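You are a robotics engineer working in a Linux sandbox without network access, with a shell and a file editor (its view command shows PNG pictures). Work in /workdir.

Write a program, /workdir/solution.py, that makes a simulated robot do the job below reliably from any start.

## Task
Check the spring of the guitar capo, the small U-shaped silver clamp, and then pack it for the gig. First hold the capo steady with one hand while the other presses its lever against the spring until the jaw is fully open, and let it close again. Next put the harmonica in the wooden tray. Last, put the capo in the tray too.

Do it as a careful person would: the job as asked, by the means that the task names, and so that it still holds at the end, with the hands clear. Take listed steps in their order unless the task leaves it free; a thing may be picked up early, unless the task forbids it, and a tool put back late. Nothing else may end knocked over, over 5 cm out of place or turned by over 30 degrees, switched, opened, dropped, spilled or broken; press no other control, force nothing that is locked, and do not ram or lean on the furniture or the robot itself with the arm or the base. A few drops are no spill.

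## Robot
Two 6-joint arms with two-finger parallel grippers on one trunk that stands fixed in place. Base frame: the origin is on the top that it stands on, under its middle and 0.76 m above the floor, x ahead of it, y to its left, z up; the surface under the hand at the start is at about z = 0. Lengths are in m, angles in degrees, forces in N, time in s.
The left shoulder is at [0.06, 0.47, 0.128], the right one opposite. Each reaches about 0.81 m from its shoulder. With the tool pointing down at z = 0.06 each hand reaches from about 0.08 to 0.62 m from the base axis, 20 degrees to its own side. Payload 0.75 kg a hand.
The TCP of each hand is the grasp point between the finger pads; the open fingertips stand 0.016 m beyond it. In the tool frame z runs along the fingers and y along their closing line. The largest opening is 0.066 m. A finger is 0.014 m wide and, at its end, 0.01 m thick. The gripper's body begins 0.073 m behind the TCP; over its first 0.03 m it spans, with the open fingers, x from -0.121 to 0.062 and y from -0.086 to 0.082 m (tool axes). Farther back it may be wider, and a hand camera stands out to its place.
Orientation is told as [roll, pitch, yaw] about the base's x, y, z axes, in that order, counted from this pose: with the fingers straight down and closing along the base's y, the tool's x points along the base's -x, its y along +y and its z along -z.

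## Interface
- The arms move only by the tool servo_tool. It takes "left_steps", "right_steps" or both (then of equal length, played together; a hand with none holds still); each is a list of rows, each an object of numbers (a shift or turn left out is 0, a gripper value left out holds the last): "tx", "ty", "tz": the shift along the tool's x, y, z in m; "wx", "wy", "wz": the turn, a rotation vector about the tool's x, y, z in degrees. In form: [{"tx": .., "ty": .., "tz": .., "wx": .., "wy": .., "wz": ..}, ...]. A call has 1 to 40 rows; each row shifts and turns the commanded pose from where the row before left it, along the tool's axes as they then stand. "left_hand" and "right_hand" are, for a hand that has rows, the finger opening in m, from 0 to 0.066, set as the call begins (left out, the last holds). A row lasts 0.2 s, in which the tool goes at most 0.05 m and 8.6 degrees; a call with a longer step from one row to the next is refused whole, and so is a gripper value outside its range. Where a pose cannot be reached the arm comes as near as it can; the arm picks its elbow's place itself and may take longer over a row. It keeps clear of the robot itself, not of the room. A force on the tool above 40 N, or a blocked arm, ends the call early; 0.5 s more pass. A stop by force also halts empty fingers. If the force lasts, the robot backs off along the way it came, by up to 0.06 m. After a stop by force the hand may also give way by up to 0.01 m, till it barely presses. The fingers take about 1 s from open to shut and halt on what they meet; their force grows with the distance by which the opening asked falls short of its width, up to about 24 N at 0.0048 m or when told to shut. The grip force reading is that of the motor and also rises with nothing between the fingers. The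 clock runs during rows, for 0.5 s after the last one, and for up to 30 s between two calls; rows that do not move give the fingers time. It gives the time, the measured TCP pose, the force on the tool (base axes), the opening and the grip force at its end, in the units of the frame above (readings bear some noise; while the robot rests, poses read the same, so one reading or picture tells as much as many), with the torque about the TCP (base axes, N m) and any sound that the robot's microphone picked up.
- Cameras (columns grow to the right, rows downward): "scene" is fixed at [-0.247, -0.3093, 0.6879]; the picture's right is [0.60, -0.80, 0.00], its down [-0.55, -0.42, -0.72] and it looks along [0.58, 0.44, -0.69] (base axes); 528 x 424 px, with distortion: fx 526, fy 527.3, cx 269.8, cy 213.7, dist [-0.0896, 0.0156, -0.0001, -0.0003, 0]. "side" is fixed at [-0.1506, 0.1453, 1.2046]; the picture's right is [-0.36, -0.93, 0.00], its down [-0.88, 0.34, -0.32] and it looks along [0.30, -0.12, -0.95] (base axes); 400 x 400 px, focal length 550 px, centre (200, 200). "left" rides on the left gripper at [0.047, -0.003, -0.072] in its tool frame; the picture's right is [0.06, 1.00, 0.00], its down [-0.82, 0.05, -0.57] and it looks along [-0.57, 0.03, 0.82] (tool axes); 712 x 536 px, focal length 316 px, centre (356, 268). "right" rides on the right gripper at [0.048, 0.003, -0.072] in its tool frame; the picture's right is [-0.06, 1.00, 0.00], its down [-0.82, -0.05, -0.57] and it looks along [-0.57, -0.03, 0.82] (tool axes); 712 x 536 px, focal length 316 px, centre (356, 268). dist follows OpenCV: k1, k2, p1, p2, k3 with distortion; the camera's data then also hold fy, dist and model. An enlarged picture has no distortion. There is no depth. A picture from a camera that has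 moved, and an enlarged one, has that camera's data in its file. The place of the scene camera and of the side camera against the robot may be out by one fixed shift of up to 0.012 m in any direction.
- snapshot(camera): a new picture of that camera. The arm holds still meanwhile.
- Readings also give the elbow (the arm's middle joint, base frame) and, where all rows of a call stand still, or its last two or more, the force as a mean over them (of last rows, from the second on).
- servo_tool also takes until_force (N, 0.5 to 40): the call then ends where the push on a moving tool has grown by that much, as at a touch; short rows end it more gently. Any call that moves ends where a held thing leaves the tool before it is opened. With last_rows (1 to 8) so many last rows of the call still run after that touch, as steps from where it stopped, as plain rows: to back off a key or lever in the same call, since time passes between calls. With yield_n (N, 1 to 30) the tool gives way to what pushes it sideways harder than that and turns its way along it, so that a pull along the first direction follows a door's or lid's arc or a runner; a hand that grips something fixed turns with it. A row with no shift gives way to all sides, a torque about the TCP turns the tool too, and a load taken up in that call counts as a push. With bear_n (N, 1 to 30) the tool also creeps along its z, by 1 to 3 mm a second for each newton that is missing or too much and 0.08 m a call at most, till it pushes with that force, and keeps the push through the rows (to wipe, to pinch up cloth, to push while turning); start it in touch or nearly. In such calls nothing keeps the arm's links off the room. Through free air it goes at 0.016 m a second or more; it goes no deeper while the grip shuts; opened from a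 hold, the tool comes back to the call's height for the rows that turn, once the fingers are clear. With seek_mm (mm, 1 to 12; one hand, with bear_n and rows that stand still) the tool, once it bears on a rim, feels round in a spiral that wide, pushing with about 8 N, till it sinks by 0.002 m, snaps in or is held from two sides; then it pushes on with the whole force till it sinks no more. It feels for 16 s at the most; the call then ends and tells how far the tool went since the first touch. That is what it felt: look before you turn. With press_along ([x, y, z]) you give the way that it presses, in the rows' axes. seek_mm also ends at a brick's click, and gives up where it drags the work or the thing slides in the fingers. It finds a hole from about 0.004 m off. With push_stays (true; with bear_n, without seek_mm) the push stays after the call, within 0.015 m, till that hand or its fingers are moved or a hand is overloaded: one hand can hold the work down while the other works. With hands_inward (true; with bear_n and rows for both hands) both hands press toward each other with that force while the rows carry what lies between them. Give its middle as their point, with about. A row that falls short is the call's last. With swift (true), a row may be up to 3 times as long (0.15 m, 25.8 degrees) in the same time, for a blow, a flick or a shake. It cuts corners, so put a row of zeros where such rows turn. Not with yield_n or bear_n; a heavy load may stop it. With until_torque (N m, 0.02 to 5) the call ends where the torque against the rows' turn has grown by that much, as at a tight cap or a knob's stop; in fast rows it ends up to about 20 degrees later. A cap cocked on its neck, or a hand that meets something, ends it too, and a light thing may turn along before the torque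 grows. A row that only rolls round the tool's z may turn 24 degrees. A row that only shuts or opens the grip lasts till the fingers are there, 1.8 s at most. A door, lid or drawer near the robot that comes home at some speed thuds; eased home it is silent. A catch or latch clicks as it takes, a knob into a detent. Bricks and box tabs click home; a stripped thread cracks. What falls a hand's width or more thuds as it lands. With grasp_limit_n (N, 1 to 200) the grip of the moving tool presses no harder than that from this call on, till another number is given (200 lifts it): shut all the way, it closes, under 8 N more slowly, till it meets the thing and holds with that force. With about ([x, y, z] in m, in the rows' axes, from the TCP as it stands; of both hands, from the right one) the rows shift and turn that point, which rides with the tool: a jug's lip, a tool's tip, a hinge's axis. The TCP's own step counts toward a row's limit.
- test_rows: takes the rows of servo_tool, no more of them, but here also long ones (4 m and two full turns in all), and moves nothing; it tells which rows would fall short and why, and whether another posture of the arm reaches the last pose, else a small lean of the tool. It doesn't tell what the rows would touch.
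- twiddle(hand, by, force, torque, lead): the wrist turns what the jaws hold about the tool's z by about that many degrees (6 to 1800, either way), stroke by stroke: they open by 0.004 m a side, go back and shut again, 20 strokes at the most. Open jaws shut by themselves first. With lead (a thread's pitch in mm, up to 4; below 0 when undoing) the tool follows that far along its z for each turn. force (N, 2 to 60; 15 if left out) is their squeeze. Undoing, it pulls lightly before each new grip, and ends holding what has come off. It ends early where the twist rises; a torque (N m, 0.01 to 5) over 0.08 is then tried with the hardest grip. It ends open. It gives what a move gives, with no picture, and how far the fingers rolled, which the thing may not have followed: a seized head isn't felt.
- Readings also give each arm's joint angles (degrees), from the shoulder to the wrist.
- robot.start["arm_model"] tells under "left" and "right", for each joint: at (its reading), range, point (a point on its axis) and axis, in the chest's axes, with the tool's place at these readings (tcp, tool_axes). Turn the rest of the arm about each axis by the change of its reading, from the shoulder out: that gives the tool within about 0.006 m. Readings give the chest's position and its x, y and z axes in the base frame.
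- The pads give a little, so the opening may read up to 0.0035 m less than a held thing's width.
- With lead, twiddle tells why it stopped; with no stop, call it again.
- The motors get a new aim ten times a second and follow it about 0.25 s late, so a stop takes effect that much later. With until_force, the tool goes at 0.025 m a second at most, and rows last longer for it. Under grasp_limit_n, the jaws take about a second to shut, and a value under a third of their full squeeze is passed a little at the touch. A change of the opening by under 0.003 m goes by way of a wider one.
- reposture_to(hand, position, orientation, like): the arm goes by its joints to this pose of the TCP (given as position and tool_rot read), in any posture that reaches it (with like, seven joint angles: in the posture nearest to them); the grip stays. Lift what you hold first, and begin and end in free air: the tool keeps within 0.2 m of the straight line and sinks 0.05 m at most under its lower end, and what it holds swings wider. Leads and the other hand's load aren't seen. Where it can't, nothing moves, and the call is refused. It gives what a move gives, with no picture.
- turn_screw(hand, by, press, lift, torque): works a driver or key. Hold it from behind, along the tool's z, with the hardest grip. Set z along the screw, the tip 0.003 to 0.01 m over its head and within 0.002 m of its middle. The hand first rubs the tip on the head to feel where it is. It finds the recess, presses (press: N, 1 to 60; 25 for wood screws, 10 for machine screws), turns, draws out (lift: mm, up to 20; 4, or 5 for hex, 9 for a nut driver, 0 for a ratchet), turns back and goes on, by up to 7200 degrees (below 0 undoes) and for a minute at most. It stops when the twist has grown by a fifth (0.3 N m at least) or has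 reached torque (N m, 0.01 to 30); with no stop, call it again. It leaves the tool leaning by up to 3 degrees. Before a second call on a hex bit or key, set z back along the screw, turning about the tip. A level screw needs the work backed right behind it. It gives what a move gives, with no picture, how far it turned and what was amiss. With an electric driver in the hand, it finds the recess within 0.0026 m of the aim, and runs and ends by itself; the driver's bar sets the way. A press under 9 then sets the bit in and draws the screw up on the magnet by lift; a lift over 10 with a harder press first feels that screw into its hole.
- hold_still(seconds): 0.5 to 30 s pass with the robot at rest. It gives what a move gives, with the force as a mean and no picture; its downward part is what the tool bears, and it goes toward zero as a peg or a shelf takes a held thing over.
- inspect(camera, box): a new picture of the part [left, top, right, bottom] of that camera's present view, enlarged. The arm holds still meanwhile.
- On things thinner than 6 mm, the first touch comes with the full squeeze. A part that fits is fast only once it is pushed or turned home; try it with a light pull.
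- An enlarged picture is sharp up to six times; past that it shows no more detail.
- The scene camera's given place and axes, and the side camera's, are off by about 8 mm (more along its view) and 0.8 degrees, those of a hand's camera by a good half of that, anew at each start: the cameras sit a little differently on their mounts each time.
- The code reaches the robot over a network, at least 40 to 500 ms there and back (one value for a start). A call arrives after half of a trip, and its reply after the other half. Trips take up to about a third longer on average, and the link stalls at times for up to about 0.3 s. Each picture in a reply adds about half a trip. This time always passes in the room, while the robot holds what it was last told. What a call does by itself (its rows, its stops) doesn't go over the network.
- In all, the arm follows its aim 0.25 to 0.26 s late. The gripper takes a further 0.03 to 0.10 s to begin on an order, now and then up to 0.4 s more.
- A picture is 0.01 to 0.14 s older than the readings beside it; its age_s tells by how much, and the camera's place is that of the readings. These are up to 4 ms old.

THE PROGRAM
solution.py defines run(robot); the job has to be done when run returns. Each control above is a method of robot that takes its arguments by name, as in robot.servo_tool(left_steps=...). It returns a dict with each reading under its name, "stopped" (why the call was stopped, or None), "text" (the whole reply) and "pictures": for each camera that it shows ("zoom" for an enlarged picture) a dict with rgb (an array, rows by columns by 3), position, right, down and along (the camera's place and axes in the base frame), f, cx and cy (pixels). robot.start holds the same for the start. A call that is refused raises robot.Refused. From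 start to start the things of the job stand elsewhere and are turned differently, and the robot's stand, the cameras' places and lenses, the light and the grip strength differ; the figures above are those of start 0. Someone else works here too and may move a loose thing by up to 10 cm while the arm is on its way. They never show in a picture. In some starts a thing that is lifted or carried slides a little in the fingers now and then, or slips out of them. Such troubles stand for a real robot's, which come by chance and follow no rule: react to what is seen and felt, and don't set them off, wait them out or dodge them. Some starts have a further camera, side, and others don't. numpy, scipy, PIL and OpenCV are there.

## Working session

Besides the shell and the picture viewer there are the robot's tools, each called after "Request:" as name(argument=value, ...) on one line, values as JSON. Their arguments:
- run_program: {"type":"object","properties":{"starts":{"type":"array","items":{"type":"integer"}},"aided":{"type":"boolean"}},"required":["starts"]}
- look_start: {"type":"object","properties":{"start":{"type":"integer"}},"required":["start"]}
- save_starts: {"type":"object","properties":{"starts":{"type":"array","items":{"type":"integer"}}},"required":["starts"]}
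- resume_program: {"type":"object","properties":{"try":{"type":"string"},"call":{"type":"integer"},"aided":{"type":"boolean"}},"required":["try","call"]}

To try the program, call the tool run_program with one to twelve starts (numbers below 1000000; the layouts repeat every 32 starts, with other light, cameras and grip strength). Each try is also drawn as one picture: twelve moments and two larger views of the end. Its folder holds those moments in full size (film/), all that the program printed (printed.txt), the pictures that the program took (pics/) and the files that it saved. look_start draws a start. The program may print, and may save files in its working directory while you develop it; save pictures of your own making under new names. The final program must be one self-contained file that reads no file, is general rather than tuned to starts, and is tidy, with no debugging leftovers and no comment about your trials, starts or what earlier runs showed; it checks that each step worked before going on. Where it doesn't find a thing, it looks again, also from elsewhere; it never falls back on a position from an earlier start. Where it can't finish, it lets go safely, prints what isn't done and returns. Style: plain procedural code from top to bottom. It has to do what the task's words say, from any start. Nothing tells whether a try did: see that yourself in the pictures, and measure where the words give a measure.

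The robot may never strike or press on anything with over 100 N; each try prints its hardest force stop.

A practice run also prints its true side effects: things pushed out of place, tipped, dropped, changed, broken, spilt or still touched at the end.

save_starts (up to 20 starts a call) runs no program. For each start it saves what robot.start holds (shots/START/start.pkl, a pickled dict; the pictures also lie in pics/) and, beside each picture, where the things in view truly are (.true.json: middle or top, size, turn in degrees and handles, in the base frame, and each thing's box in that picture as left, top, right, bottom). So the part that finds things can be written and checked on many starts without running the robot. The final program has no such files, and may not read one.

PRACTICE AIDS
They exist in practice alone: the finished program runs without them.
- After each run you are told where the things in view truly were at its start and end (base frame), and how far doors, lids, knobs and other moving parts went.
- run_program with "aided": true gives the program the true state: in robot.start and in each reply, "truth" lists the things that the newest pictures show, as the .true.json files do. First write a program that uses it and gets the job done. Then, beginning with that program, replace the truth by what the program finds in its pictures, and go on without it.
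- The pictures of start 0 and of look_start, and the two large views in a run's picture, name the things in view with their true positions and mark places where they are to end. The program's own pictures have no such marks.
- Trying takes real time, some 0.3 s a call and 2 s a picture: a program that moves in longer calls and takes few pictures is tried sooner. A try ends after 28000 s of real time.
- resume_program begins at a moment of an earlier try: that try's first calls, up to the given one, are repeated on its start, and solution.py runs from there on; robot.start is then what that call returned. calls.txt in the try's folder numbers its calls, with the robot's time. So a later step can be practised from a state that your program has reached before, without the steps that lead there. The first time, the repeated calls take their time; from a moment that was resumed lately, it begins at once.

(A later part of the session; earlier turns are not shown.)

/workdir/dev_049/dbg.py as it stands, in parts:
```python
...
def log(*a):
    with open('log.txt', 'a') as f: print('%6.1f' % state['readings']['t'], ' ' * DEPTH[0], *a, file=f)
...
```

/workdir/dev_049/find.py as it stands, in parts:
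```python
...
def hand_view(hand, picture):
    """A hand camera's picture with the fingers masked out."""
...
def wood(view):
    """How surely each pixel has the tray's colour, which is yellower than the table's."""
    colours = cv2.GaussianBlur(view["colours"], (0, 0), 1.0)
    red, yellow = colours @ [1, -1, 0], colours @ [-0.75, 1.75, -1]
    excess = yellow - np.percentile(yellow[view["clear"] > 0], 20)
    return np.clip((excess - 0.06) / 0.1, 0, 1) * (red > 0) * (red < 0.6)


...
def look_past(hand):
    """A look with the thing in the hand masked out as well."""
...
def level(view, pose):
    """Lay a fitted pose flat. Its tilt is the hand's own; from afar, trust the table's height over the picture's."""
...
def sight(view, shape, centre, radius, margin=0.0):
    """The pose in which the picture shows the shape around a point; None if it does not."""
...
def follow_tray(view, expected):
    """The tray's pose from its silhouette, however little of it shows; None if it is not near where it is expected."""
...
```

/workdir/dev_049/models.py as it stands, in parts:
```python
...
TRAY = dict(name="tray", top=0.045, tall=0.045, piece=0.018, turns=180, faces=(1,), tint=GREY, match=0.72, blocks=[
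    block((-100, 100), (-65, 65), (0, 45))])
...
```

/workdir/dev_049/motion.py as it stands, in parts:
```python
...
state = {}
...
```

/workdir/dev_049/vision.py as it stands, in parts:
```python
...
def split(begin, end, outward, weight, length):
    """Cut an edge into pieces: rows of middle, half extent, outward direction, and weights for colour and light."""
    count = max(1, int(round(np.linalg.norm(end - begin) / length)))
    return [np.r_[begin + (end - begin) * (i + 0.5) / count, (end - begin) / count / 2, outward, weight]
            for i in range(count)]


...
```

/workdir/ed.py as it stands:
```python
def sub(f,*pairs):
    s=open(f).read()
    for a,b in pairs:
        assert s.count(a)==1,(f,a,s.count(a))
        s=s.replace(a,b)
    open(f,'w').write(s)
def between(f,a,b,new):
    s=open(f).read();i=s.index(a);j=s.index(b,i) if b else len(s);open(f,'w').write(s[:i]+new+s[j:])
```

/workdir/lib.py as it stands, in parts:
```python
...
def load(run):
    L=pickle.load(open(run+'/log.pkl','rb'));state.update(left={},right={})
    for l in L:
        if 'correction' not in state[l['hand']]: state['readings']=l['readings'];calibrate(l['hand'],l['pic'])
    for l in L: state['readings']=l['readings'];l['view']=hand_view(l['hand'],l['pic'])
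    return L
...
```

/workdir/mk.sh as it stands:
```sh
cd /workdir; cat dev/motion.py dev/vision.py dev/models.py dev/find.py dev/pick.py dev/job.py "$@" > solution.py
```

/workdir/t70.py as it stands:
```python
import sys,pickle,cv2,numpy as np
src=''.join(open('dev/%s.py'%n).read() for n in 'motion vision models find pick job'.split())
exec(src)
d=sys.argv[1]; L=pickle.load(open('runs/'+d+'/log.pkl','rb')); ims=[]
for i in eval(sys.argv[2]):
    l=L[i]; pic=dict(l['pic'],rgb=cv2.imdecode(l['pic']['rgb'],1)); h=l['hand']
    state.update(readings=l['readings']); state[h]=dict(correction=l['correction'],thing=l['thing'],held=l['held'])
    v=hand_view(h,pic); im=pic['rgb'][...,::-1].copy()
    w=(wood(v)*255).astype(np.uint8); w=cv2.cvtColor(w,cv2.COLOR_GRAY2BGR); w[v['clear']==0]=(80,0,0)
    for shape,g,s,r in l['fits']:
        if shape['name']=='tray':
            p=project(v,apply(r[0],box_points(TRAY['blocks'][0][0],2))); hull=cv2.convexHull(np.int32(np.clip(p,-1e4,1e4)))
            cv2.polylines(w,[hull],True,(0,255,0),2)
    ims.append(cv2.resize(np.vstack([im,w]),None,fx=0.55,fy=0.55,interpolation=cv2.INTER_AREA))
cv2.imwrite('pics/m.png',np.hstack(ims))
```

View /workdir/pics/m.png

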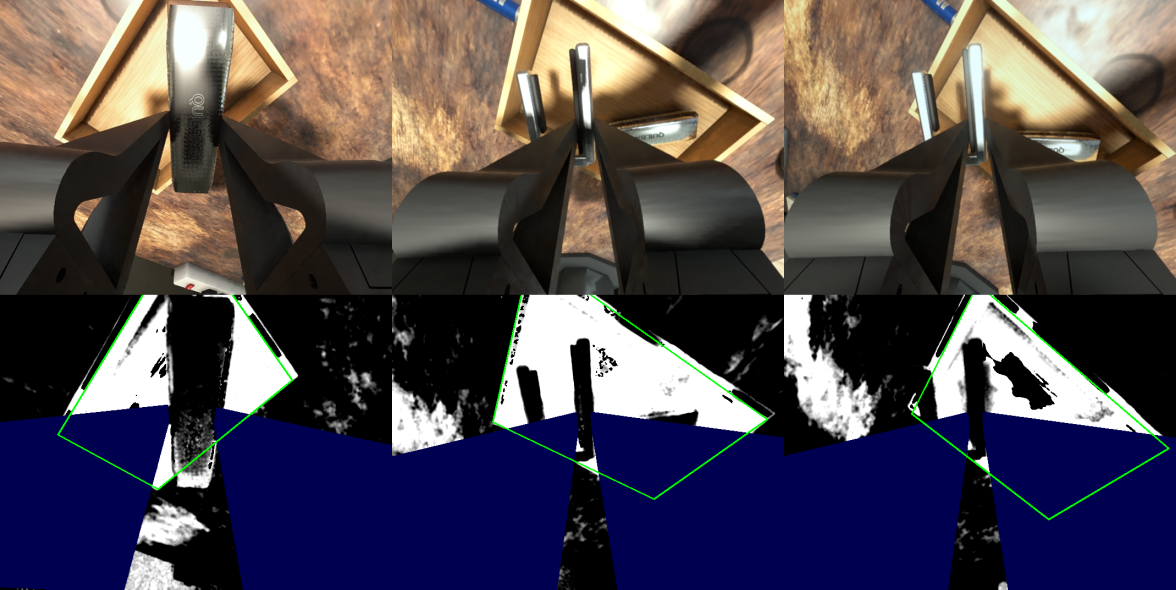

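```bash
cd /workdir && nproc && cat > t71.py <<'EOF'
import sys,pickle,cv2,glob,numpy as np
from multiprocessing import Pool
exec(''.join(open('dev/%s.py'%n).read() for n in 'motion vision models find pick job'.split()))
cv2.setNumThreads(1)
old=wood
def new(view):
    colours = cv2.GaussianBlur(view["colours"], (0, 0), 1.0)
    red, yellow = colours @ [1, -1, 0], colours @ [-0.75, 1.75, -1]
    excess = yellow - np.percentile(yellow[view["clear"] > 0], 20)
    return np.clip((excess - 0.06) / 0.1, 0, 1) * (red > -0.02) * (red < 0.6)
def job(d):
    global wood
    L=pickle.load(open(d+'/log.pkl','rb')); out=[]
    for i,l in enumerate(L):
        for shape,g,s,r in l['fits']:
            if shape['name']!='tray': continue
            pic=dict(l['pic'],rgb=cv2.imdecode(l['pic']['rgb'],1)); h=l['hand']
            state.update(readings=l['readings']); state[h]=dict(correction=l['correction'],thing=l['thing'],held=l['held'])
            globals()['look']=lambda hand: hand_view(hand,pic)
            v=look_past(h); res=[]
            for w in (old,new):
                wood=w; last=[]
                bf=best_fit
                def spy(*a,**k):
                    r=bf(*a,**k); last.append(r); return r
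                globals()['best_fit']=spy
                if len(g)==1: follow_tray(v,level(v,r[0]))
                else: sight(v,TRAY,r[0][:2,3],0.13)
                globals()['best_fit']=bf
                res.append(last[-1])
            out.append((d[5:],i,len(g)==1,res[0][2],res[1][2],1e3*np.linalg.norm((res[0][0]-res[1][0])[:2,3])))
    return out
if __name__=='__main__':
    ds=sorted(glob.glob('runs/042_*')+glob.glob('runs/046_*')+glob.glob('runs/049_*'))
    R=sum(Pool(4).map(job,ds),[])
    for f in (True,False):
        a=np.array([r[3:] for r in R if r[2]==f]); print('follow' if f else 'sight',len(a),'old',np.percentile(a[:,0],[0,2,5,20,50]).round(2),'new',np.percentile(a[:,1],[0,2,5,20,50]).round(2),'shift',np.percentile(a[:,2],[50,90,100]).round(1))
    for r in R:
        if min(r[3:5])<0.84 or abs(r[3]-r[4])>0.06: print(r[0],r[1],r[2],'%.2f %.2f %.1f'%r[3:])
EOF
OMP_NUM_THREADS=1 OPENBLAS_NUM_THREADS=1 timeout 560 python t71.py
```

```text
2
follow 193 old [0.   0.62 0.78 0.99 1.  ] new [0.   0.68 0.8  0.99 1.  ] shift [0.  0.1 5.2]
sight 131 old [0.8  0.81 0.87 0.89 0.91] new [0.78 0.83 0.87 0.89 0.91] shift [0. 0. 3.]
042_start121 19 True 0.79 0.79 0.0
042_start122 2 True 0.47 0.47 0.0
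046_start139 2 True 0.69 0.69 0.0
046_start154 2 True 0.68 0.68 0.0
049_start164 0 False 0.81 0.84 0.2
049_start164 14 False 0.81 0.80 3.0
049_start164 23 True 0.76 0.89 4.6
049_start164 27 True 0.77 0.88 5.2
049_start164 29 True 0.95 0.83 0.3
049_start164 32 False 0.80 0.78 2.8
049_start164 34 True 0.59 0.71 1.3
049_start164 37 True 0.56 0.64 2.0
049_start164 38 False 0.81 0.82 0.1
049_start164 40 True 0.63 0.70 1.1
049_start164 43 True 0.85 0.83 0.3
049_start164 45 True 0.83 0.68 1.3
049_start165 2 True 0.71 0.71 0.0
049_start176 2 True 0.00 0.00 0.0
049_start178 16 True 0.80 0.80 0.0
```

```bash
cd /workdir && cat > t72.py <<'EOF'
import t71,glob,numpy as np,cv2,pickle
from t71 import *
def mk(level,thr):
    def new(view):
        colours = cv2.GaussianBlur(view["colours"], (0, 0), 1.0)
        red, yellow = colours @ [1, -1, 0], colours @ [-0.75, 1.75, -1]
        excess = yellow - np.percentile(yellow[view["clear"] > 0], 20)
        glare = colours[..., 0] > np.log(thr)
        return np.maximum(np.clip((excess - 0.06) / 0.1, 0, 1) * (red > 0) * (red < 0.6), level * glare)
    return new
if __name__=='__main__':
  for lv,thr in ((0.7,255),(1.0,255),(1.0,259)):
    t71.new=mk(lv,thr)
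    R=t71.job('runs/049_start164')
    print(lv,thr,*['%d:%.2f>%.2f/%.0f'%(r[1],*r[3:]) for r in R])
  # how bright are the starts?
  for d in sorted(glob.glob('runs/04[0269]_*')):
    L=pickle.load(open(d+'/log.pkl','rb')); im=cv2.imdecode(L[0]['pic']['rgb'],1); im2=cv2.imdecode(L[-1]['pic']['rgb'],1)
    s=((im[:260,:,0]>250).mean(),(im2[:260,:,0]>250).mean())
    if max(s)>0.01: print(d[5:],np.round(s,3),end='; ')
EOF
OMP_NUM_THREADS=1 OPENBLAS_NUM_THREADS=1 timeout 560 python t72.py
```

```text
0.7 255 0:0.81>0.81/0 14:0.81>0.81/0 21:0.91>0.91/0 23:0.76>0.77/0 25:0.86>0.98/4 27:0.77>0.77/0 29:0.95>0.98/4 31:0.99>0.99/0 32:0.80>0.82/3 34:0.59>0.83/1 35:0.89>0.86/3 37:0.56>0.56/0 38:0.81>0.81/0 40:0.63>0.63/0 41:0.85>0.87/0 43:0.85>0.85/0 45:0.83>0.83/0 46:0.87>0.87/0
1.0 255 0:0.81>0.81/0 14:0.81>0.81/0 21:0.91>0.91/0 23:0.76>0.77/1 25:0.86>1.00/4 27:0.77>0.77/0 29:0.95>1.00/4 31:0.99>0.99/0 32:0.80>0.85/0 34:0.59>0.85/2 35:0.89>0.86/3 37:0.56>0.56/0 38:0.81>0.81/0 40:0.63>0.63/0 41:0.85>0.89/1 43:0.85>0.85/0 45:0.83>0.83/0 46:0.87>0.87/0
1.0 259 0:0.81>0.81/0 14:0.81>0.81/0 21:0.91>0.91/0 23:0.76>0.76/0 25:0.86>1.00/4 27:0.77>0.77/0 29:0.95>1.00/4 31:0.99>0.99/0 32:0.80>0.80/0 34:0.59>0.85/2 35:0.89>0.89/0 37:0.56>0.56/0 38:0.81>0.81/0 40:0.63>0.63/0 41:0.85>0.88/1 43:0.85>0.85/0 45:0.83>0.83/0 46:0.87>0.87/0
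040_start43 [0.013 0.018]; 040_start45 [0.003 0.087]; 040_start47 [0.148 0.08 ]; 040_start50 [0.06 0.  ]; 040_start56 [0.    0.036]; 042_start104 [0.023 0.05 ]; 042_start116 [0.123 0.043]; 042_start118 [0.022 0.011]; 042_start121 [0.035 0.022]; 042_start122 [0.    0.023]; 042_start123 [0.053 0.   ]; 042_start127 [0.019 0.005]; 046_start128 [0.101 0.017]; 046_start130 [0.004 0.019]; 046_start134 [0.021 0.028]; 046_start140 [0.104 0.031]; 046_start152 [0.029 0.001]; 046_start154 [0.082 0.016]; 049_start161 [0.041 0.   ]; 049_start165 [0.    0.012]; 049_start167 [0.001 0.038]; 049_start169 [0.002 0.014]; 049_start170 [0.043 0.   ]; 049_start175 [0.029 0.001]; 
```

```bash
cd /workdir && cat > t73.py <<'EOF'
import pickle,cv2,numpy as np
L=pickle.load(open('runs/049_start164/log.pkl','rb'))
for i,pts in ((23,[(r,c) for r in (170,) for c in range(135,165,3)]),(40,[(60,c) for c in range(440,490,5)]),(37,[])):
    im=cv2.imdecode(L[i]['pic']['rgb'],1); print(i,im.reshape(-1,3).max(0),np.percentile(im[:250].reshape(-1,3),[99,99.9],axis=0).tolist())
    print(*[tuple(im[p].tolist()) for p in pts])
EOF
python t73.py
```

```text
23 [255 255 255] [[251.0, 255.0, 255.0], [255.0, 255.0, 255.0]]
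(179, 136, 108) (184, 140, 115) (172, 133, 102) (255, 248, 194) (248, 248, 196) (248, 250, 201) (248, 252, 204) (249, 253, 207) (235, 203, 149) (186, 117, 56)
40 [240 255 255] [[233.0, 253.0, 255.0], [237.0, 255.0, 255.0]]
(150, 104, 59) (217, 190, 133) (233, 233, 180) (231, 235, 184) (231, 237, 190) (231, 242, 195) (227, 233, 200) (230, 240, 231) (230, 242, 235) (231, 242, 234)
37 [244 255 255] [[236.0, 255.0, 255.0], [239.0, 255.0, 255.0]]
```

```bash
cd /workdir && sed -i 's/(red > -0.02)/(red > -0.12)/' t71.py && OMP_NUM_THREADS=1 OPENBLAS_NUM_THREADS=1 timeout 570 python t71.py
```

```text
follow 193 old [0.   0.62 0.78 0.99 1.  ] new [0.   0.71 0.83 0.99 1.  ] shift [0.  0.1 7.5]
sight 131 old [0.8  0.81 0.87 0.89 0.91] new [0.78 0.85 0.87 0.89 0.91] shift [0. 0. 3.]
042_start121 19 True 0.79 0.79 0.0
042_start122 2 True 0.47 0.47 0.0
046_start139 2 True 0.69 0.69 0.0
046_start154 2 True 0.68 0.68 0.0
049_start164 0 False 0.81 0.84 0.2
049_start164 14 False 0.81 0.80 3.0
049_start164 21 True 0.91 0.81 3.3
049_start164 23 True 0.76 0.83 5.4
049_start164 27 True 0.77 0.87 6.0
049_start164 29 True 0.95 0.83 0.3
049_start164 32 False 0.80 0.78 2.8
049_start164 34 True 0.59 0.71 1.3
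049_start164 37 True 0.56 0.96 6.5
049_start164 38 False 0.81 0.85 0.4
049_start164 40 True 0.63 0.99 7.5
049_start164 43 True 0.85 0.93 6.5
049_start164 45 True 0.83 0.87 5.7
049_start165 2 True 0.71 0.71 0.0
049_start176 2 True 0.00 0.00 0.0
049_start178 16 True 0.80 0.80 0.0
```

```bash
cd /workdir && python - <<'EOF'
from ed import *
sub('t71.py',('    return np.clip((excess - 0.06) / 0.1, 0, 1) * (red > -0.12) * (red < 0.6)','    glare = colours[..., :2].min(axis=2) > np.log(235)\n    return np.maximum(np.clip((excess - 0.06) / 0.1, 0, 1) * (red > -0.12) * (red < 0.6), 0.7 * glare)'))
EOF
OMP_NUM_THREADS=1 OPENBLAS_NUM_THREADS=1 timeout 570 python t71.py
```

```text
follow 193 old [0.   0.62 0.78 0.99 1.  ] new [0.   0.71 0.83 0.99 1.  ] shift [0.  0.1 8.1]
sight 131 old [0.8  0.81 0.87 0.89 0.91] new [0.85 0.87 0.88 0.89 0.91] shift [0.  0.  2.9]
042_start121 19 True 0.79 0.79 0.0
042_start122 2 True 0.47 0.47 0.0
046_start139 2 True 0.69 0.69 0.0
046_start154 2 True 0.68 0.68 0.0
049_start164 0 False 0.81 0.85 0.2
049_start164 14 False 0.81 0.92 2.9
049_start164 21 True 0.91 0.98 3.6
049_start164 23 True 0.76 1.00 5.3
049_start164 25 True 0.86 0.99 4.1
049_start164 27 True 0.77 0.98 6.1
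049_start164 32 False 0.80 0.90 2.7
049_start164 34 True 0.59 0.84 1.5
049_start164 37 True 0.56 0.83 6.4
049_start164 38 False 0.81 0.85 0.4
049_start164 40 True 0.63 0.80 8.1
049_start164 43 True 0.85 0.93 6.5
049_start164 45 True 0.83 0.79 5.6
049_start165 2 True 0.71 0.71 0.0
049_start176 2 True 0.00 0.00 0.0
049_start178 16 True 0.80 0.80 0.0
```

```bash
cd /workdir && python - <<'EOF'
from ed import *
sub('dev/find.py',
('''    """How surely each pixel has the tray's colour, which is yellower than the table's."""''',
 '''    """How surely each pixel shows the tray, which is yellower than the table and the first to be washed out."""'''),
('''    return np.clip((excess - 0.06) / 0.1, 0, 1) * (red > 0) * (red < 0.6)
''','''    washed_out = colours[..., :2].min(axis=2) > np.log(235)
    return np.maximum(np.clip((excess - 0.06) / 0.1, 0, 1) * (red > -0.12) * (red < 0.6), 0.7 * washed_out)
'''))
EOF
sh mk.sh dev/dbg.py
```

```text
(no output)
```

Request:
run_program(starts=[164,183,188,189,190,198,208,202])

```text
start 164: the program ran to its end; ended at 259 s after 121 calls; force stops 0; side effects: none; picture: runs/050_start164/film.png
truly, at the start (base frame, m): guitar capo middle [0.337, -0.09, 0.006], turned 43.0 degrees; capo jaw middle [0.347, -0.101, 0.006], turned to -0.0 degrees (shut 0.0, open 25.0); harmonica middle [0.368, 0.236, 0.011], turned 19.0 degrees; wooden tray top [0.22, 0.08, 0.006], turned 0.0 degrees; drive gain knob middle [0.216, -0.098, 0.043], turned to 135.0 degrees (shut 0.0, open 270.0); drive tone knob middle [0.216, -0.132, 0.043], turned to 135.0 degrees (shut 0.0, open 270.0); aa battery middle [0.35, 0.05, 0.007], turned 0.0 degrees; patch lead plug middle [0.249, -0.131, 0.018], turned -90.0 degrees;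 echo time knob middle [0.216, -0.218, 0.043], turned to 135.0 degrees (shut 0.0, open 270.0); drive pedal footswitch middle [0.144, -0.115, 0.046], slid to -0.0 (shut 0.0, open 0.002); patch lead middle [0.308, -0.175, 0.011]; drive pedal middle [0.18, -0.115, 0.018], turned -90.0 degrees; wooden tray middle [0.22, 0.08, 0.023], turned 0.0 degrees; echo mix knob middle [0.216, -0.252, 0.043], turned to 135.0 degrees (shut 0.0, open 270.0); patch lead plug middle [0.249, -0.219, 0.018], turned -90.0 degrees; echo pedal footswitch middle [0.144, -0.235, 0.046], slid to -0.0 (shut 0.0, open 0.002)
truly, at the end (base frame, m): guitar capo middle [0.273, 0.076, 0.012], turned 131.0 degrees; capo jaw middle [0.284, 0.085, 0.012], turned to -0.0 degrees (shut 0.0, open 25.0); harmonica middle [0.188, 0.08, 0.017], turned 41.0 degrees; wooden tray top [0.22, 0.08, 0.006], turned 0.0 degrees; patch lead middle [0.308, -0.175, 0.011]; patch lead plug middle [0.249, -0.219, 0.018], turned -90.0 degrees; echo mix knob middle [0.216, -0.252, 0.043], turned to 135.0 degrees (shut 0.0, open 270.0); echo time knob middle [0.216, -0.218, 0.043], turned to 135.0 degrees (shut 0.0, open 270.0); patch lead plug middle [0.249, -0.131, 0.018], turned -90.0 degrees; drive tone knob middle [0.216, -0.132, 0.043], turned to 135.0 degrees (shut 0.0, open 270.0); drive gain knob middle [0.216, -0.098, 0.043], turned to 135.0 degrees (shut 0.0, open 270.0); echo pedal middle [0.18, -0.235, 0.018], turned -90.0 degrees; echo pedal footswitch middle [0.144, -0.235, 0.046], slid to -0.0 (shut 0.0, open 0.002); drive pedal middle [0.18, -0.115, 0.018], turned -90.0 degrees; drive pedal footswitch middle [0.144, -0.115, 0.046], slid to -0.0 (shut 0.0, open 0.002); wooden tray middle [0.22, 0.08,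 0.023], turned 0.0 degrees
truly, parts that move: capo jaw turns from 0 (shut) to 25 (open) degrees: -0 at the start, -0 to 25 on the way, -0 at the end; drive gain knob turns from 0 (shut) to 270 (open) degrees: 135 at the start, 135 to 135 on the way, 135 at the end; drive tone knob turns from 0 (shut) to 270 (open) degrees: 135 at the start, 135 to 135 on the way, 135 at the end; echo time knob turns from 0 (shut) to 270 (open) degrees: 135 at the start, 135 to 135 on the way, 135 at the end; drive pedal footswitch slides from 0 (shut) to 2 (open) mm: -0 at the start, -0 to -0 on the way, -0 at the end; echo mix knob turns from 0 (shut) to 270 (open) degrees: 135 at the start, 135 to 135 on the way, 135 at the end; echo pedal footswitch slides from 0 (shut) to 2 (open) mm: -0 at the start, -0 to -0 on the way, -0 at the end; power strip switch turns from -12 (shut) to 12 (open) degrees: 12 at the start, 12 to 12 on the way, 12 at the end
All done.

start 183: the program ran to its end; ended at 336 s after 138 calls; force stops 0; side effects: none; picture: runs/050_start183/film.png
truly, at the start (base frame, m): guitar capo middle [0.491, -0.06, 0.006], turned 160.0 degrees; capo jaw middle [0.496, -0.047, 0.006], turned to -0.0 degrees (shut 0.0, open 25.0); harmonica middle [0.307, 0.154, 0.011], turned -19.0 degrees; wooden tray top [0.22, 0.03, 0.006], turned 0.0 degrees; aa battery middle [0.35, 0.0, 0.007], turned 0.0 degrees; wooden tray middle [0.22, 0.03, 0.023], turned 0.0 degrees; power strip switch middle [0.552, 0.365, 0.04], turned to 12.0 degrees (shut -12.0, open 12.0); drive gain knob middle [0.216, -0.148, 0.043], turned to 135.0 degrees (shut 0.0, open 270.0); patch lead plug middle [0.249, -0.181, 0.018], turned -90.0 degrees; guitar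 pick middle [0.335, 0.521, 0.005], turned -180.0 degrees; pick tin middle [0.32, 0.52, 0.012], turned 0.0 degrees; drive tone knob middle [0.216, -0.182, 0.043], turned to 135.0 degrees (shut 0.0, open 270.0); guitar pick middle [0.305, 0.519, 0.005], turned 0.0 degrees; drive pedal middle [0.18, -0.165, 0.018], turned -90.0 degrees; drive pedal footswitch middle [0.144, -0.165, 0.046], slid to -0.0 (shut 0.0, open 0.002); patch lead middle [0.308, -0.225, 0.011]
truly, at the end (base frame, m): guitar capo middle [0.274, 0.022, 0.012], turned 129.0 degrees; capo jaw middle [0.285, 0.031, 0.012], turned to -0.0 degrees (shut 0.0, open 25.0); harmonica middle [0.189, 0.03, 0.017], turned 41.0 degrees; wooden tray top [0.22, 0.03, 0.006], turned 0.0 degrees; patch lead middle [0.308, -0.225, 0.011]; patch lead plug middle [0.249, -0.269, 0.018], turned -90.0 degrees; echo time knob middle [0.216, -0.268, 0.043], turned to 135.0 degrees (shut 0.0, open 270.0); echo mix knob middle [0.216, -0.302, 0.043], turned to 135.0 degrees (shut 0.0, open 270.0); patch lead plug middle [0.249, -0.181, 0.018], turned -90.0 degrees; drive tone knob middle [0.216, -0.182, 0.043], turned to 135.0 degrees (shut 0.0, open 270.0); drive gain knob middle [0.216, -0.148, 0.043], turned to 135.0 degrees (shut 0.0, open 270.0); echo pedal middle [0.18, -0.285, 0.018], turned -90.0 degrees; pick tin middle [0.32, 0.52, 0.012], turned 0.0 degrees; guitar pick middle [0.305, 0.519, 0.005], turned 0.0 degrees; guitar pick middle [0.335, 0.521, 0.005], turned -180.0 degrees; echo pedal footswitch middle [0.144, -0.285, 0.046], slid to -0.0 (shut 0.0, open 0.002)
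truly, parts that move: capo jaw turns from 0 (shut) to 25 (open) degrees: -0 at the start, -0 to 25 on the way, -0 at the end; power strip switch turns from -12 (shut) to 12 (open) degrees: 12 at the start, 12 to 12 on the way, 12 at the end; drive gain knob turns from 0 (shut) to 270 (open) degrees: 135 at the start, 135 to 135 on the way, 135 at the end; drive tone knob turns from 0 (shut) to 270 (open) degrees: 135 at the start, 135 to 135 on the way, 135 at the end; drive pedal footswitch slides from 0 (shut) to 2 (open) mm: -0 at the start, -0 to -0 on the way, -0 at the end; echo time knob turns from 0 (shut) to 270 (open) degrees: 135 at the start, 135 to 135 on the way, 135 at the end; echo mix knob turns from 0 (shut) to 270 (open) degrees: 135 at the start, 135 to 135 on the way, 135 at the end; echo pedal footswitch slides from 0 (shut) to 2 (open) mm: -0 at the start, -0 to -0 on the way, -0 at the end
All done.

start 188: the program ran to its end; ended at 254 s after 119 calls; force stops 0; side effects: none; picture: runs/050_start188/film.png
truly, at the start (base frame, m): guitar capo middle [0.357, -0.061, 0.006], turned -59.0 degrees; capo jaw middle [0.344, -0.068, 0.006], turned to -0.0 degrees (shut 0.0, open 25.0); harmonica middle [0.194, 0.294, 0.011], turned -4.0 degrees; wooden tray top [0.17, 0.08, 0.006], turned 0.0 degrees; drive gain knob middle [0.166, -0.098, 0.043], turned to 135.0 degrees (shut 0.0, open 270.0); drive tone knob middle [0.166, -0.132, 0.043], turned to 135.0 degrees (shut 0.0, open 270.0); patch lead plug middle [0.199, -0.131, 0.018], turned -90.0 degrees; aa battery middle [0.3, 0.05, 0.007], turned 0.0 degrees; patch lead middle [0.258, -0.175, 0.011]; drive pedal middle [0.13, -0.115, 0.018], turned -90.0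 degrees; drive pedal footswitch middle [0.094, -0.115, 0.046], slid to -0.0 (shut 0.0, open 0.002); echo time knob middle [0.166, -0.218, 0.043], turned to 135.0 degrees (shut 0.0, open 270.0); patch lead plug middle [0.199, -0.219, 0.018], turned -90.0 degrees; wooden tray middle [0.17, 0.08, 0.023], turned 0.0 degrees; echo mix knob middle [0.166, -0.252, 0.043], turned to 135.0 degrees (shut 0.0, open 270.0); echo pedal middle [0.13, -0.235, 0.018], turned -90.0 degrees
truly, at the end (base frame, m): guitar capo middle [0.223, 0.075, 0.012], turned 129.0 degrees; capo jaw middle [0.235, 0.084, 0.012], turned to -0.0 degrees (shut 0.0, open 25.0); harmonica middle [0.138, 0.078, 0.017], turned 41.0 degrees; wooden tray top [0.17, 0.08, 0.006], turned 0.0 degrees; patch lead middle [0.258, -0.175, 0.011]; patch lead plug middle [0.199, -0.219, 0.018], turned -90.0 degrees; echo mix knob middle [0.166, -0.252, 0.043], turned to 135.0 degrees (shut 0.0, open 270.0); echo time knob middle [0.166, -0.218, 0.043], turned to 135.0 degrees (shut 0.0, open 270.0); patch lead plug middle [0.199, -0.131, 0.018], turned -90.0 degrees; drive tone knob middle [0.166, -0.132, 0.043], turned to 135.0 degrees (shut 0.0, open 270.0); drive gain knob middle [0.166, -0.098, 0.043], turned to 135.0 degrees (shut 0.0, open 270.0); echo pedal middle [0.13, -0.235, 0.018], turned -90.0 degrees; pick tin middle [0.27, 0.57, 0.012], turned 0.0 degrees; echo pedal footswitch middle [0.094, -0.235, 0.046], slid to -0.0 (shut 0.0, open 0.002); wooden tray middle [0.17, 0.08, 0.023], turned 0.0 degrees; drive pedal middle [0.13, -0.115, 0.018], turned -90.0 degrees
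truly, parts that move: capo jaw turns from 0 (shut) to 25 (open) degrees: -0 at the start, -0 to 25 on the way, -0 at the end; drive gain knob turns from 0 (shut) to 270 (open) degrees: 135 at the start, 135 to 135 on the way, 135 at the end; drive tone knob turns from 0 (shut) to 270 (open) degrees: 135 at the start, 135 to 135 on the way, 135 at the end; drive pedal footswitch slides from 0 (shut) to 2 (open) mm: -0 at the start, -0 to -0 on the way, -0 at the end; echo time knob turns from 0 (shut) to 270 (open) degrees: 135 at the start, 135 to 135 on the way, 135 at the end; echo mix knob turns from 0 (shut) to 270 (open) degrees: 135 at the start, 135 to 135 on the way, 135 at the end; power strip switch turns from -12 (shut) to 12 (open) degrees: 12 at the start, 12 to 12 on the way, 12 at the end; echo pedal footswitch slides from 0 (shut) to 2 (open) mm: -0 at the start, -0 to -0 on the way, -0 at the end
All done.

start 189: the program ran to its end; ended at 300 s after 128 calls; force stops 0; side effects: none; picture: runs/050_start189/film.png
truly, at the start (base frame, m): guitar capo middle [0.3, -0.121, 0.006], turned 28.0 degrees; capo jaw middle [0.306, -0.133, 0.006], turned to -0.0 degrees (shut 0.0, open 25.0); harmonica middle [0.176, 0.252, 0.011], turned 0.0 degrees; wooden tray top [0.17, 0.03, 0.006], turned 0.0 degrees; patch lead middle [0.258, -0.225, 0.011]; drive gain knob middle [0.166, -0.148, 0.043], turned to 135.0 degrees (shut 0.0, open 270.0); drive tone knob middle [0.166, -0.182, 0.043], turned to 135.0 degrees (shut 0.0, open 270.0); patch lead plug middle [0.199, -0.181, 0.018], turned -90.0 degrees; power strip switch middle [0.502, 0.365, 0.04], turned to 12.0 degrees (shut -12.0, open 12.0); aa battery middle [0.3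, 0.0, 0.007], turned 0.0 degrees; echo time knob middle [0.166, -0.268, 0.043], turned to 135.0 degrees (shut 0.0, open 270.0); patch lead plug middle [0.199, -0.269, 0.018], turned -90.0 degrees; echo mix knob middle [0.166, -0.302, 0.043], turned to 135.0 degrees (shut 0.0, open 270.0); drive pedal middle [0.13, -0.165, 0.018], turned -90.0 degrees; drive pedal footswitch middle [0.094, -0.165, 0.046], slid to -0.0 (shut 0.0, open 0.002); wooden tray middle [0.17, 0.03, 0.023], turned 0.0 degrees
truly, at the end (base frame, m): guitar capo middle [0.225, 0.027, 0.012], turned 129.0 degrees; capo jaw middle [0.237, 0.036, 0.012], turned to -0.0 degrees (shut 0.0, open 25.0); harmonica middle [0.135, 0.025, 0.017], turned 41.0 degrees; wooden tray top [0.17, 0.03, 0.006], turned 0.0 degrees; patch lead middle [0.258, -0.225, 0.011]; patch lead plug middle [0.199, -0.269, 0.018], turned -90.0 degrees; power strip switch middle [0.502, 0.365, 0.04], turned to 12.0 degrees (shut -12.0, open 12.0); patch lead plug middle [0.199, -0.181, 0.018], turned -90.0 degrees; echo time knob middle [0.166, -0.268, 0.043], turned to 135.0 degrees (shut 0.0, open 270.0); drive tone knob middle [0.166, -0.182, 0.043], turned to 135.0 degrees (shut 0.0, open 270.0); echo mix knob middle [0.166, -0.302, 0.043], turned to 135.0 degrees (shut 0.0, open 270.0); pick tin middle [0.27, 0.52, 0.012], turned 0.0 degrees; drive gain knob middle [0.166, -0.148, 0.043], turned to 135.0 degrees (shut 0.0, open 270.0); guitar pick middle [0.285, 0.521, 0.005], turned -180.0 degrees; guitar pick middle [0.255, 0.519, 0.005], turned 0.0 degrees; echo pedal middle [0.13, -0.285, 0.018], turned -90.0 degrees
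truly, parts that move: capo jaw turns from 0 (shut) to 25 (open) degrees: -0 at the start, -0 to 25 on the way, -0 at the end; drive gain knob turns from 0 (shut) to 270 (open) degrees: 135 at the start, 135 to 135 on the way, 135 at the end; drive tone knob turns from 0 (shut) to 270 (open) degrees: 135 at the start, 135 to 135 on the way, 135 at the end; power strip switch turns from -12 (shut) to 12 (open) degrees: 12 at the start, 12 to 12 on the way, 12 at the end; echo time knob turns from 0 (shut) to 270 (open) degrees: 135 at the start, 135 to 135 on the way, 135 at the end; echo mix knob turns from 0 (shut) to 270 (open) degrees: 135 at the start, 135 to 135 on the way, 135 at the end; drive pedal footswitch slides from 0 (shut) to 2 (open) mm: -0 at the start, -0 to -0 on the way, -0 at the end; echo pedal footswitch slides from 0 (shut) to 2 (open) mm: -0 at the start, -0 to -0 on the way, -0 at the end
All done.

start 190: the program ran to its end; ended at 346 s after 159 calls; force stops 0; side effects: none; picture: runs/050_start190/film.png
truly, at the start (base frame, m): guitar capo middle [0.327, -0.183, 0.006], turned -102.0 degrees; capo jaw middle [0.313, -0.18, 0.006], turned to -0.0 degrees (shut 0.0, open 25.0); harmonica middle [0.172, 0.276, 0.011], turned -17.0 degrees; wooden tray top [0.17, 0.03, 0.006], turned 0.0 degrees; aa battery middle [0.3, 0.0, 0.007], turned 0.0 degrees; patch lead middle [0.258, -0.225, 0.011]; drive gain knob middle [0.166, -0.148, 0.043], turned to 135.0 degrees (shut 0.0, open 270.0); patch lead plug middle [0.199, -0.181, 0.018], turned -90.0 degrees; drive tone knob middle [0.166, -0.182, 0.043], turned to 135.0 degrees (shut 0.0, open 270.0); echo time knob middle [0.166, -0.268, 0.043], turned to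 135.0 degrees (shut 0.0, open 270.0); patch lead plug middle [0.199, -0.269, 0.018], turned -90.0 degrees; wooden tray middle [0.17, 0.03, 0.023], turned 0.0 degrees; drive pedal middle [0.13, -0.165, 0.018], turned -90.0 degrees; echo mix knob middle [0.166, -0.302, 0.043], turned to 135.0 degrees (shut 0.0, open 270.0); drive pedal footswitch middle [0.094, -0.165, 0.046], slid to -0.0 (shut 0.0, open 0.002); echo pedal middle [0.13, -0.285, 0.018], turned -90.0 degrees
truly, at the end (base frame, m): guitar capo middle [0.218, 0.022, 0.012], turned 134.0 degrees; capo jaw middle [0.229, 0.031, 0.012], turned to -0.0 degrees (shut 0.0, open 25.0); harmonica middle [0.139, 0.033, 0.017], turned 42.0 degrees; wooden tray top [0.17, 0.03, 0.006], turned 0.0 degrees; patch lead middle [0.258, -0.225, 0.011]; patch lead plug middle [0.199, -0.269, 0.018], turned -90.0 degrees; patch lead plug middle [0.199, -0.181, 0.018], turned -90.0 degrees; power strip switch middle [0.502, 0.365, 0.04], turned to 12.0 degrees (shut -12.0, open 12.0); echo time knob middle [0.166, -0.268, 0.043], turned to 135.0 degrees (shut 0.0, open 270.0); drive tone knob middle [0.166, -0.182, 0.043], turned to 135.0 degrees (shut 0.0, open 270.0); echo mix knob middle [0.166, -0.302, 0.043], turned to 135.0 degrees (shut 0.0, open 270.0); drive gain knob middle [0.166, -0.148, 0.043], turned to 135.0 degrees (shut 0.0, open 270.0); pick tin middle [0.27, 0.52, 0.012], turned 0.0 degrees; guitar pick middle [0.285, 0.521, 0.005], turned -180.0 degrees; echo pedal middle [0.13, -0.285, 0.018], turned -90.0 degrees; drive pedal middle [0.13, -0.165, 0.018], turned -90.0 degrees
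truly, parts that move: capo jaw turns from 0 (shut) to 25 (open) degrees: -0 at the start, -0 to 25 on the way, -0 at the end; drive gain knob turns from 0 (shut) to 270 (open) degrees: 135 at the start, 135 to 135 on the way, 135 at the end; drive tone knob turns from 0 (shut) to 270 (open) degrees: 135 at the start, 135 to 135 on the way, 135 at the end; echo time knob turns from 0 (shut) to 270 (open) degrees: 135 at the start, 135 to 135 on the way, 135 at the end; echo mix knob turns from 0 (shut) to 270 (open) degrees: 135 at the start, 135 to 135 on the way, 135 at the end; drive pedal footswitch slides from 0 (shut) to 2 (open) mm: -0 at the start, -0 to -0 on the way, -0 at the end; echo pedal footswitch slides from 0 (shut) to 2 (open) mm: -0 at the start, -0 to -0 on the way, -0 at the end; power strip switch turns from -12 (shut) to 12 (open) degrees: 12 at the start, 12 to 12 on the way, 12 at the end
All done.

start 198: the program ran to its end; ended at 427 s after 232 calls; force stops 0; side effects: none; picture: runs/050_start198/film.png
truly, at the start (base frame, m): guitar capo middle [0.384, -0.078, 0.006], turned -34.0 degrees; capo jaw middle [0.376, -0.089, 0.006], turned to -0.0 degrees (shut 0.0, open 25.0); harmonica middle [0.178, 0.319, 0.011], turned -17.0 degrees; wooden tray top [0.22, 0.03, 0.006], turned 0.0 degrees; drive gain knob middle [0.216, -0.148, 0.043], turned to 135.0 degrees (shut 0.0, open 270.0); drive tone knob middle [0.216, -0.182, 0.043], turned to 135.0 degrees (shut 0.0, open 270.0); wooden tray middle [0.22, 0.03, 0.023], turned 0.0 degrees; aa battery middle [0.35, 0.0, 0.007], turned 0.0 degrees; patch lead plug middle [0.249, -0.181, 0.018], turned -90.0 degrees; drive pedal middle [0.18, -0.165, 0.018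], turned -90.0 degrees; patch lead middle [0.308, -0.225, 0.011]; echo time knob middle [0.216, -0.268, 0.043], turned to 135.0 degrees (shut 0.0, open 270.0); patch lead plug middle [0.249, -0.269, 0.018], turned -90.0 degrees; echo mix knob middle [0.216, -0.302, 0.043], turned to 135.0 degrees (shut 0.0, open 270.0); echo pedal middle [0.18, -0.285, 0.018], turned -90.0 degrees; pick tin middle [0.32, 0.52, 0.012], turned 0.0 degrees
truly, at the end (base frame, m): guitar capo middle [0.273, 0.019, 0.012], turned 135.0 degrees; capo jaw middle [0.284, 0.029, 0.012], turned to -0.0 degrees (shut 0.0, open 25.0); harmonica middle [0.189, 0.03, 0.017], turned 42.0 degrees; wooden tray top [0.22, 0.03, 0.006], turned 0.0 degrees; patch lead middle [0.308, -0.225, 0.011]; patch lead plug middle [0.249, -0.269, 0.018], turned -90.0 degrees; echo time knob middle [0.216, -0.268, 0.043], turned to 135.0 degrees (shut 0.0, open 270.0); patch lead plug middle [0.249, -0.181, 0.018], turned -90.0 degrees; drive tone knob middle [0.216, -0.182, 0.043], turned to 135.0 degrees (shut 0.0, open 270.0); echo mix knob middle [0.216, -0.302, 0.043], turned to 135.0 degrees (shut 0.0, open 270.0); drive gain knob middle [0.216, -0.148, 0.043], turned to 135.0 degrees (shut 0.0, open 270.0); echo pedal middle [0.18, -0.285, 0.018], turned -90.0 degrees; pick tin middle [0.32, 0.52, 0.012], turned 0.0 degrees; drive pedal middle [0.18, -0.165, 0.018], turned -90.0 degrees; guitar pick middle [0.305, 0.519, 0.005], turned 0.0 degrees; guitar pick middle [0.335, 0.521, 0.005], turned -180.0 degrees
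truly, parts that move: capo jaw turns from 0 (shut) to 25 (open) degrees: -0 at the start, -0 to 25 on the way, -0 at the end; drive gain knob turns from 0 (shut) to 270 (open) degrees: 135 at the start, 135 to 135 on the way, 135 at the end; drive tone knob turns from 0 (shut) to 270 (open) degrees: 135 at the start, 135 to 135 on the way, 135 at the end; echo time knob turns from 0 (shut) to 270 (open) degrees: 135 at the start, 135 to 135 on the way, 135 at the end; echo mix knob turns from 0 (shut) to 270 (open) degrees: 135 at the start, 135 to 135 on the way, 135 at the end; echo pedal footswitch slides from 0 (shut) to 2 (open) mm: -0 at the start, -0 to -0 on the way, -0 at the end; drive pedal footswitch slides from 0 (shut) to 2 (open) mm: -0 at the start, -0 to -0 on the way, -0 at the end; power strip switch turns from -12 (shut) to 12 (open) degrees: 12 at the start, 12 to 12 on the way, 12 at the end
All done.

start 208: the program ran to its end; ended at 343 s after 144 calls; force stops 0; side effects: none; picture: runs/050_start208/film.png
truly, at the start (base frame, m): guitar capo middle [0.358, 0.004, 0.006], turned -12.0 degrees; capo jaw middle [0.355, -0.01, 0.006], turned to -0.0 degrees (shut 0.0, open 25.0); harmonica middle [0.168, 0.273, 0.011], turned 73.0 degrees; wooden tray top [0.17, 0.08, 0.006], turned 0.0 degrees; aa battery middle [0.3, 0.05, 0.007], turned 0.0 degrees; drive gain knob middle [0.166, -0.098, 0.043], turned to 135.0 degrees (shut 0.0, open 270.0); patch lead plug middle [0.199, -0.131, 0.018], turned -90.0 degrees; patch lead middle [0.258, -0.175, 0.011]; drive tone knob middle [0.166, -0.132, 0.043], turned to 135.0 degrees (shut 0.0, open 270.0); wooden tray middle [0.17, 0.08, 0.023], turned 0.0 degrees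; drive pedal middle [0.13, -0.115, 0.018], turned -90.0 degrees; patch lead plug middle [0.199, -0.219, 0.018], turned -90.0 degrees; power strip switch middle [0.502, 0.415, 0.04], turned to 12.0 degrees (shut -12.0, open 12.0); echo time knob middle [0.166, -0.218, 0.043], turned to 135.0 degrees (shut 0.0, open 270.0); echo mix knob middle [0.166, -0.252, 0.043], turned to 135.0 degrees (shut 0.0, open 270.0); echo pedal middle [0.13, -0.235, 0.018], turned -90.0 degrees
truly, at the end (base frame, m): guitar capo middle [0.221, 0.072, 0.012], turned 135.0 degrees; capo jaw middle [0.232, 0.081, 0.012], turned to -0.0 degrees (shut 0.0, open 25.0); harmonica middle [0.136, 0.081, 0.017], turned -138.0 degrees; wooden tray top [0.17, 0.08, 0.006], turned 0.0 degrees; patch lead middle [0.258, -0.175, 0.011]; patch lead plug middle [0.199, -0.219, 0.018], turned -90.0 degrees; echo mix knob middle [0.166, -0.252, 0.043], turned to 135.0 degrees (shut 0.0, open 270.0); echo time knob middle [0.166, -0.218, 0.043], turned to 135.0 degrees (shut 0.0, open 270.0); power strip switch middle [0.502, 0.415, 0.04], turned to 12.0 degrees (shut -12.0, open 12.0); patch lead plug middle [0.199, -0.131, 0.018], turned -90.0 degrees; drive tone knob middle [0.166, -0.132, 0.043], turned to 135.0 degrees (shut 0.0, open 270.0); drive gain knob middle [0.166, -0.098, 0.043], turned to 135.0 degrees (shut 0.0, open 270.0); echo pedal middle [0.13, -0.235, 0.018], turned -90.0 degrees; pick tin middle [0.27, 0.57, 0.012], turned 0.0 degrees; guitar pick middle [0.285, 0.571, 0.005], turned -180.0 degrees; guitar pick middle [0.255, 0.569, 0.005], turned 0.0 degrees
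truly, parts that move: capo jaw turns from 0 (shut) to 25 (open) degrees: -0 at the start, -0 to 25 on the way, -0 at the end; drive gain knob turns from 0 (shut) to 270 (open) degrees: 135 at the start, 135 to 135 on the way, 135 at the end; drive tone knob turns from 0 (shut) to 270 (open) degrees: 135 at the start, 135 to 135 on the way, 135 at the end; power strip switch turns from -12 (shut) to 12 (open) degrees: 12 at the start, 12 to 12 on the way, 12 at the end; echo time knob turns from 0 (shut) to 270 (open) degrees: 135 at the start, 135 to 135 on the way, 135 at the end; echo mix knob turns from 0 (shut) to 270 (open) degrees: 135 at the start, 135 to 135 on the way, 135 at the end; drive pedal footswitch slides from 0 (shut) to 2 (open) mm: -0 at the start, -0 to -0 on the way, -0 at the end; echo pedal footswitch slides from 0 (shut) to 2 (open) mm: -0 at the start, -0 to -0 on the way, -0 at the end
All done.

start 202: the program ran to its end; ended at 472 s after 239 calls; force stops 0; side effects: none; picture: runs/050_start202/film.png
truly, at the start (base frame, m): guitar capo middle [0.393, -0.214, 0.006], turned -124.0 degrees; capo jaw middle [0.381, -0.206, 0.006], turned to -0.0 degrees (shut 0.0, open 25.0); harmonica middle [0.278, 0.258, 0.011], turned 58.0 degrees; wooden tray top [0.17, 0.03, 0.006], turned 0.0 degrees; aa battery middle [0.3, 0.0, 0.007], turned 0.0 degrees; wooden tray middle [0.17, 0.03, 0.023], turned 0.0 degrees; drive gain knob middle [0.166, -0.148, 0.043], turned to 135.0 degrees (shut 0.0, open 270.0); drive tone knob middle [0.166, -0.182, 0.043], turned to 135.0 degrees (shut 0.0, open 270.0); patch lead middle [0.258, -0.225, 0.011]; patch lead plug middle [0.199, -0.181, 0.018], turned -90.0 degrees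; echo time knob middle [0.166, -0.268, 0.043], turned to 135.0 degrees (shut 0.0, open 270.0); patch lead plug middle [0.199, -0.269, 0.018], turned -90.0 degrees; echo mix knob middle [0.166, -0.302, 0.043], turned to 135.0 degrees (shut 0.0, open 270.0); drive pedal middle [0.13, -0.165, 0.018], turned -90.0 degrees; drive pedal footswitch middle [0.094, -0.165, 0.046], slid to -0.0 (shut 0.0, open 0.002); echo pedal middle [0.13, -0.285, 0.018], turned -90.0 degrees
truly, at the end (base frame, m): guitar capo middle [0.219, 0.02, 0.012], turned 129.0 degrees; capo jaw middle [0.23, 0.029, 0.012], turned to -0.0 degrees (shut 0.0, open 25.0); harmonica middle [0.137, 0.029, 0.017], turned -139.0 degrees; wooden tray top [0.17, 0.029, 0.006], turned 0.0 degrees; patch lead middle [0.258, -0.225, 0.011]; patch lead plug middle [0.199, -0.269, 0.018], turned -90.0 degrees; power strip switch middle [0.502, 0.365, 0.04], turned to 12.0 degrees (shut -12.0, open 12.0); patch lead plug middle [0.199, -0.181, 0.018], turned -90.0 degrees; echo time knob middle [0.166, -0.268, 0.043], turned to 135.0 degrees (shut 0.0, open 270.0); drive tone knob middle [0.166, -0.182, 0.043], turned to 135.0 degrees (shut 0.0, open 270.0); echo mix knob middle [0.166, -0.302, 0.043], turned to 135.0 degrees (shut 0.0, open 270.0); pick tin middle [0.27, 0.52, 0.012], turned 0.0 degrees; guitar pick middle [0.285, 0.521, 0.005], turned -180.0 degrees; drive gain knob middle [0.166, -0.148, 0.043], turned to 135.0 degrees (shut 0.0, open 270.0); guitar pick middle [0.255, 0.519, 0.005], turned 0.0 degrees; echo pedal middle [0.13, -0.285, 0.018], turned -90.0 degrees
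truly, parts that move: capo jaw turns from 0 (shut) to 25 (open) degrees: -0 at the start, -0 to 25 on the way, -0 at the end; drive gain knob turns from 0 (shut) to 270 (open) degrees: 135 at the start, 135 to 135 on the way, 135 at the end; drive tone knob turns from 0 (shut) to 270 (open) degrees: 135 at the start, 135 to 135 on the way, 135 at the end; echo time knob turns from 0 (shut) to 270 (open) degrees: 135 at the start, 135 to 135 on the way, 135 at the end; echo mix knob turns from 0 (shut) to 270 (open) degrees: 135 at the start, 135 to 135 on the way, 135 at the end; drive pedal footswitch slides from 0 (shut) to 2 (open) mm: -0 at the start, -0 to -0 on the way, -0 at the end; echo pedal footswitch slides from 0 (shut) to 2 (open) mm: -0 at the start, -0 to -0 on the way, -0 at the end; power strip switch turns from -12 (shut) to 12 (open) degrees: 12 at the start, 12 to 12 on the way, 12 at the end
All done.
```

```bash
cd /workdir && cp -r dev dev_050 && python rep.py 050 | grep -v "^   m\|press first" | cut -c1-170; for s in 198 202; do echo == $s; awk '/> check_spring/{on=1} /< check_spring/{on=0} on' runs/050_start$s/log.txt | grep -E "< face|< enter|< press|< present|< leave|< jaw|fingers left" | awk '{ $1=$1; print }' | cut -c1-70 | grep -v "0.0660\|0.0000"; done
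```

```text
runs/050_start164 | t 258.7 search 5 downF 1 enter 1 enterF 0 trayF 0 setdown 2 seenF 0 jaw ['25.1', '1.78']
runs/050_start183 | t 335.8 search 4 downF 0 enter 1 enterF 0 trayF 0 setdown 2 seenF 0 jaw ['25.1', '0.36']
runs/050_start188 | t 253.9 search 4 downF 0 enter 1 enterF 0 trayF 0 setdown 2 seenF 0 jaw ['24.8', '0.40']
runs/050_start189 | t 299.8 search 5 downF 1 enter 1 enterF 0 trayF 0 setdown 2 seenF 0 jaw ['25.7', '1.61']
runs/050_start190 | t 345.7 search 7 downF 1 enter 1 enterF 0 trayF 0 setdown 3 seenF 0 jaw ['23.2', '1.75']
    244.1 STOPPED stopped in row 7 (left hand): the held thing left the tool; the commanded pose is now the measur
runs/050_start198 | t 426.7 search 4 downF 0 enter 3 enterF 2 trayF 0 setdown 2 seenF 0 jaw ['0.65', '2.36', '26.5', '1.41']
runs/050_start202 | t 472.0 search 4 downF 0 enter 3 enterF 2 trayF 0 setdown 2 seenF 0 jaw ['0.50', '0.29', '25.1', '0.32']
runs/050_start208 | t 342.4 search 6 downF 1 enter 1 enterF 0 trayF 0 setdown 2 seenF 0 jaw ['24.6', '1.28']
    221.9 STOPPED stopped in row 1 (left hand): the held thing left the tool; the commanded pose is now the measur
== 198
56.6 < present_capo True
81.9 < face_capo (426.1 -70.4 156.6 | -9.1 60.4 -101.7)
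133.7 < enter_capo False
136.2 < jaw_angle 0.6500
145.8 < present_capo True
164.6 < face_capo (425.4 -66.3 153.1 | -10.9 61.9 -106.0)
216.1 < enter_capo False
218.5 < jaw_angle 2.3621
227.7 < present_capo True
247.4 < face_capo (426.0 -68.3 152.6 | -11.1 63.8 -104.4)
277.8 < enter_capo True
279.4 fingers left 0.0080 0.0027 0.0
280.9 fingers left 0.0140 0.0074 0.0
282.5 fingers left 0.0200 0.012 0.0
284.1 fingers left 0.0233 0.0146 0.1
285.7 fingers left 0.0266 0.0174 0.0
287.2 fingers left 0.0299 0.0185 0.0
287.2 < jaw_angle 26.5667
289.2 fingers left 0.0185 0.0108 0.1
290.7 fingers left 0.0150 0.0086 0.1
292.3 fingers left 0.0115 0.0053 0.1
293.9 fingers left 0.0080 0.0034 0.1
296.1 < press_lever True
303.2 fingers left 0.0080 0.0078 0.1
307.2 < leave_capo None
309.6 < jaw_angle 1.4159
== 202
60.1 < present_capo True
87.1 < face_capo (379.8 -39.7 121.1 | -4.5 70.0 -92.4)
141.6 < enter_capo False
144.1 < jaw_angle 0.5049
154.1 < present_capo True
175.4 < face_capo (380.0 -39.4 119.9 | -5.5 70.4 -93.3)
230.9 < enter_capo False
233.4 < jaw_angle 0.2960
243.3 < present_capo True
261.6 < face_capo (379.4 -40.5 120.2 | -4.3 70.6 -91.7)
317.7 < enter_capo True
319.4 fingers left 0.0080 0.0039 0.0
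321.0 fingers left 0.0140 0.0088 0.2
322.7 fingers left 0.0200 0.0147 0.2
324.3 fingers left 0.0233 0.0177 0.0
326.0 fingers left 0.0266 0.0186 0.1
326.0 < jaw_angle 25.1416
328.1 fingers left 0.0186 0.0137 0.1
330.6 fingers left 0.0151 0.0105 0.0
332.8 fingers left 0.0115 0.0101 0.0
339.2 fingers left 0.0080 0.0034 0.1
341.5 < press_lever True
344.1 < leave_capo None
346.6 < jaw_angle 0.3277
```

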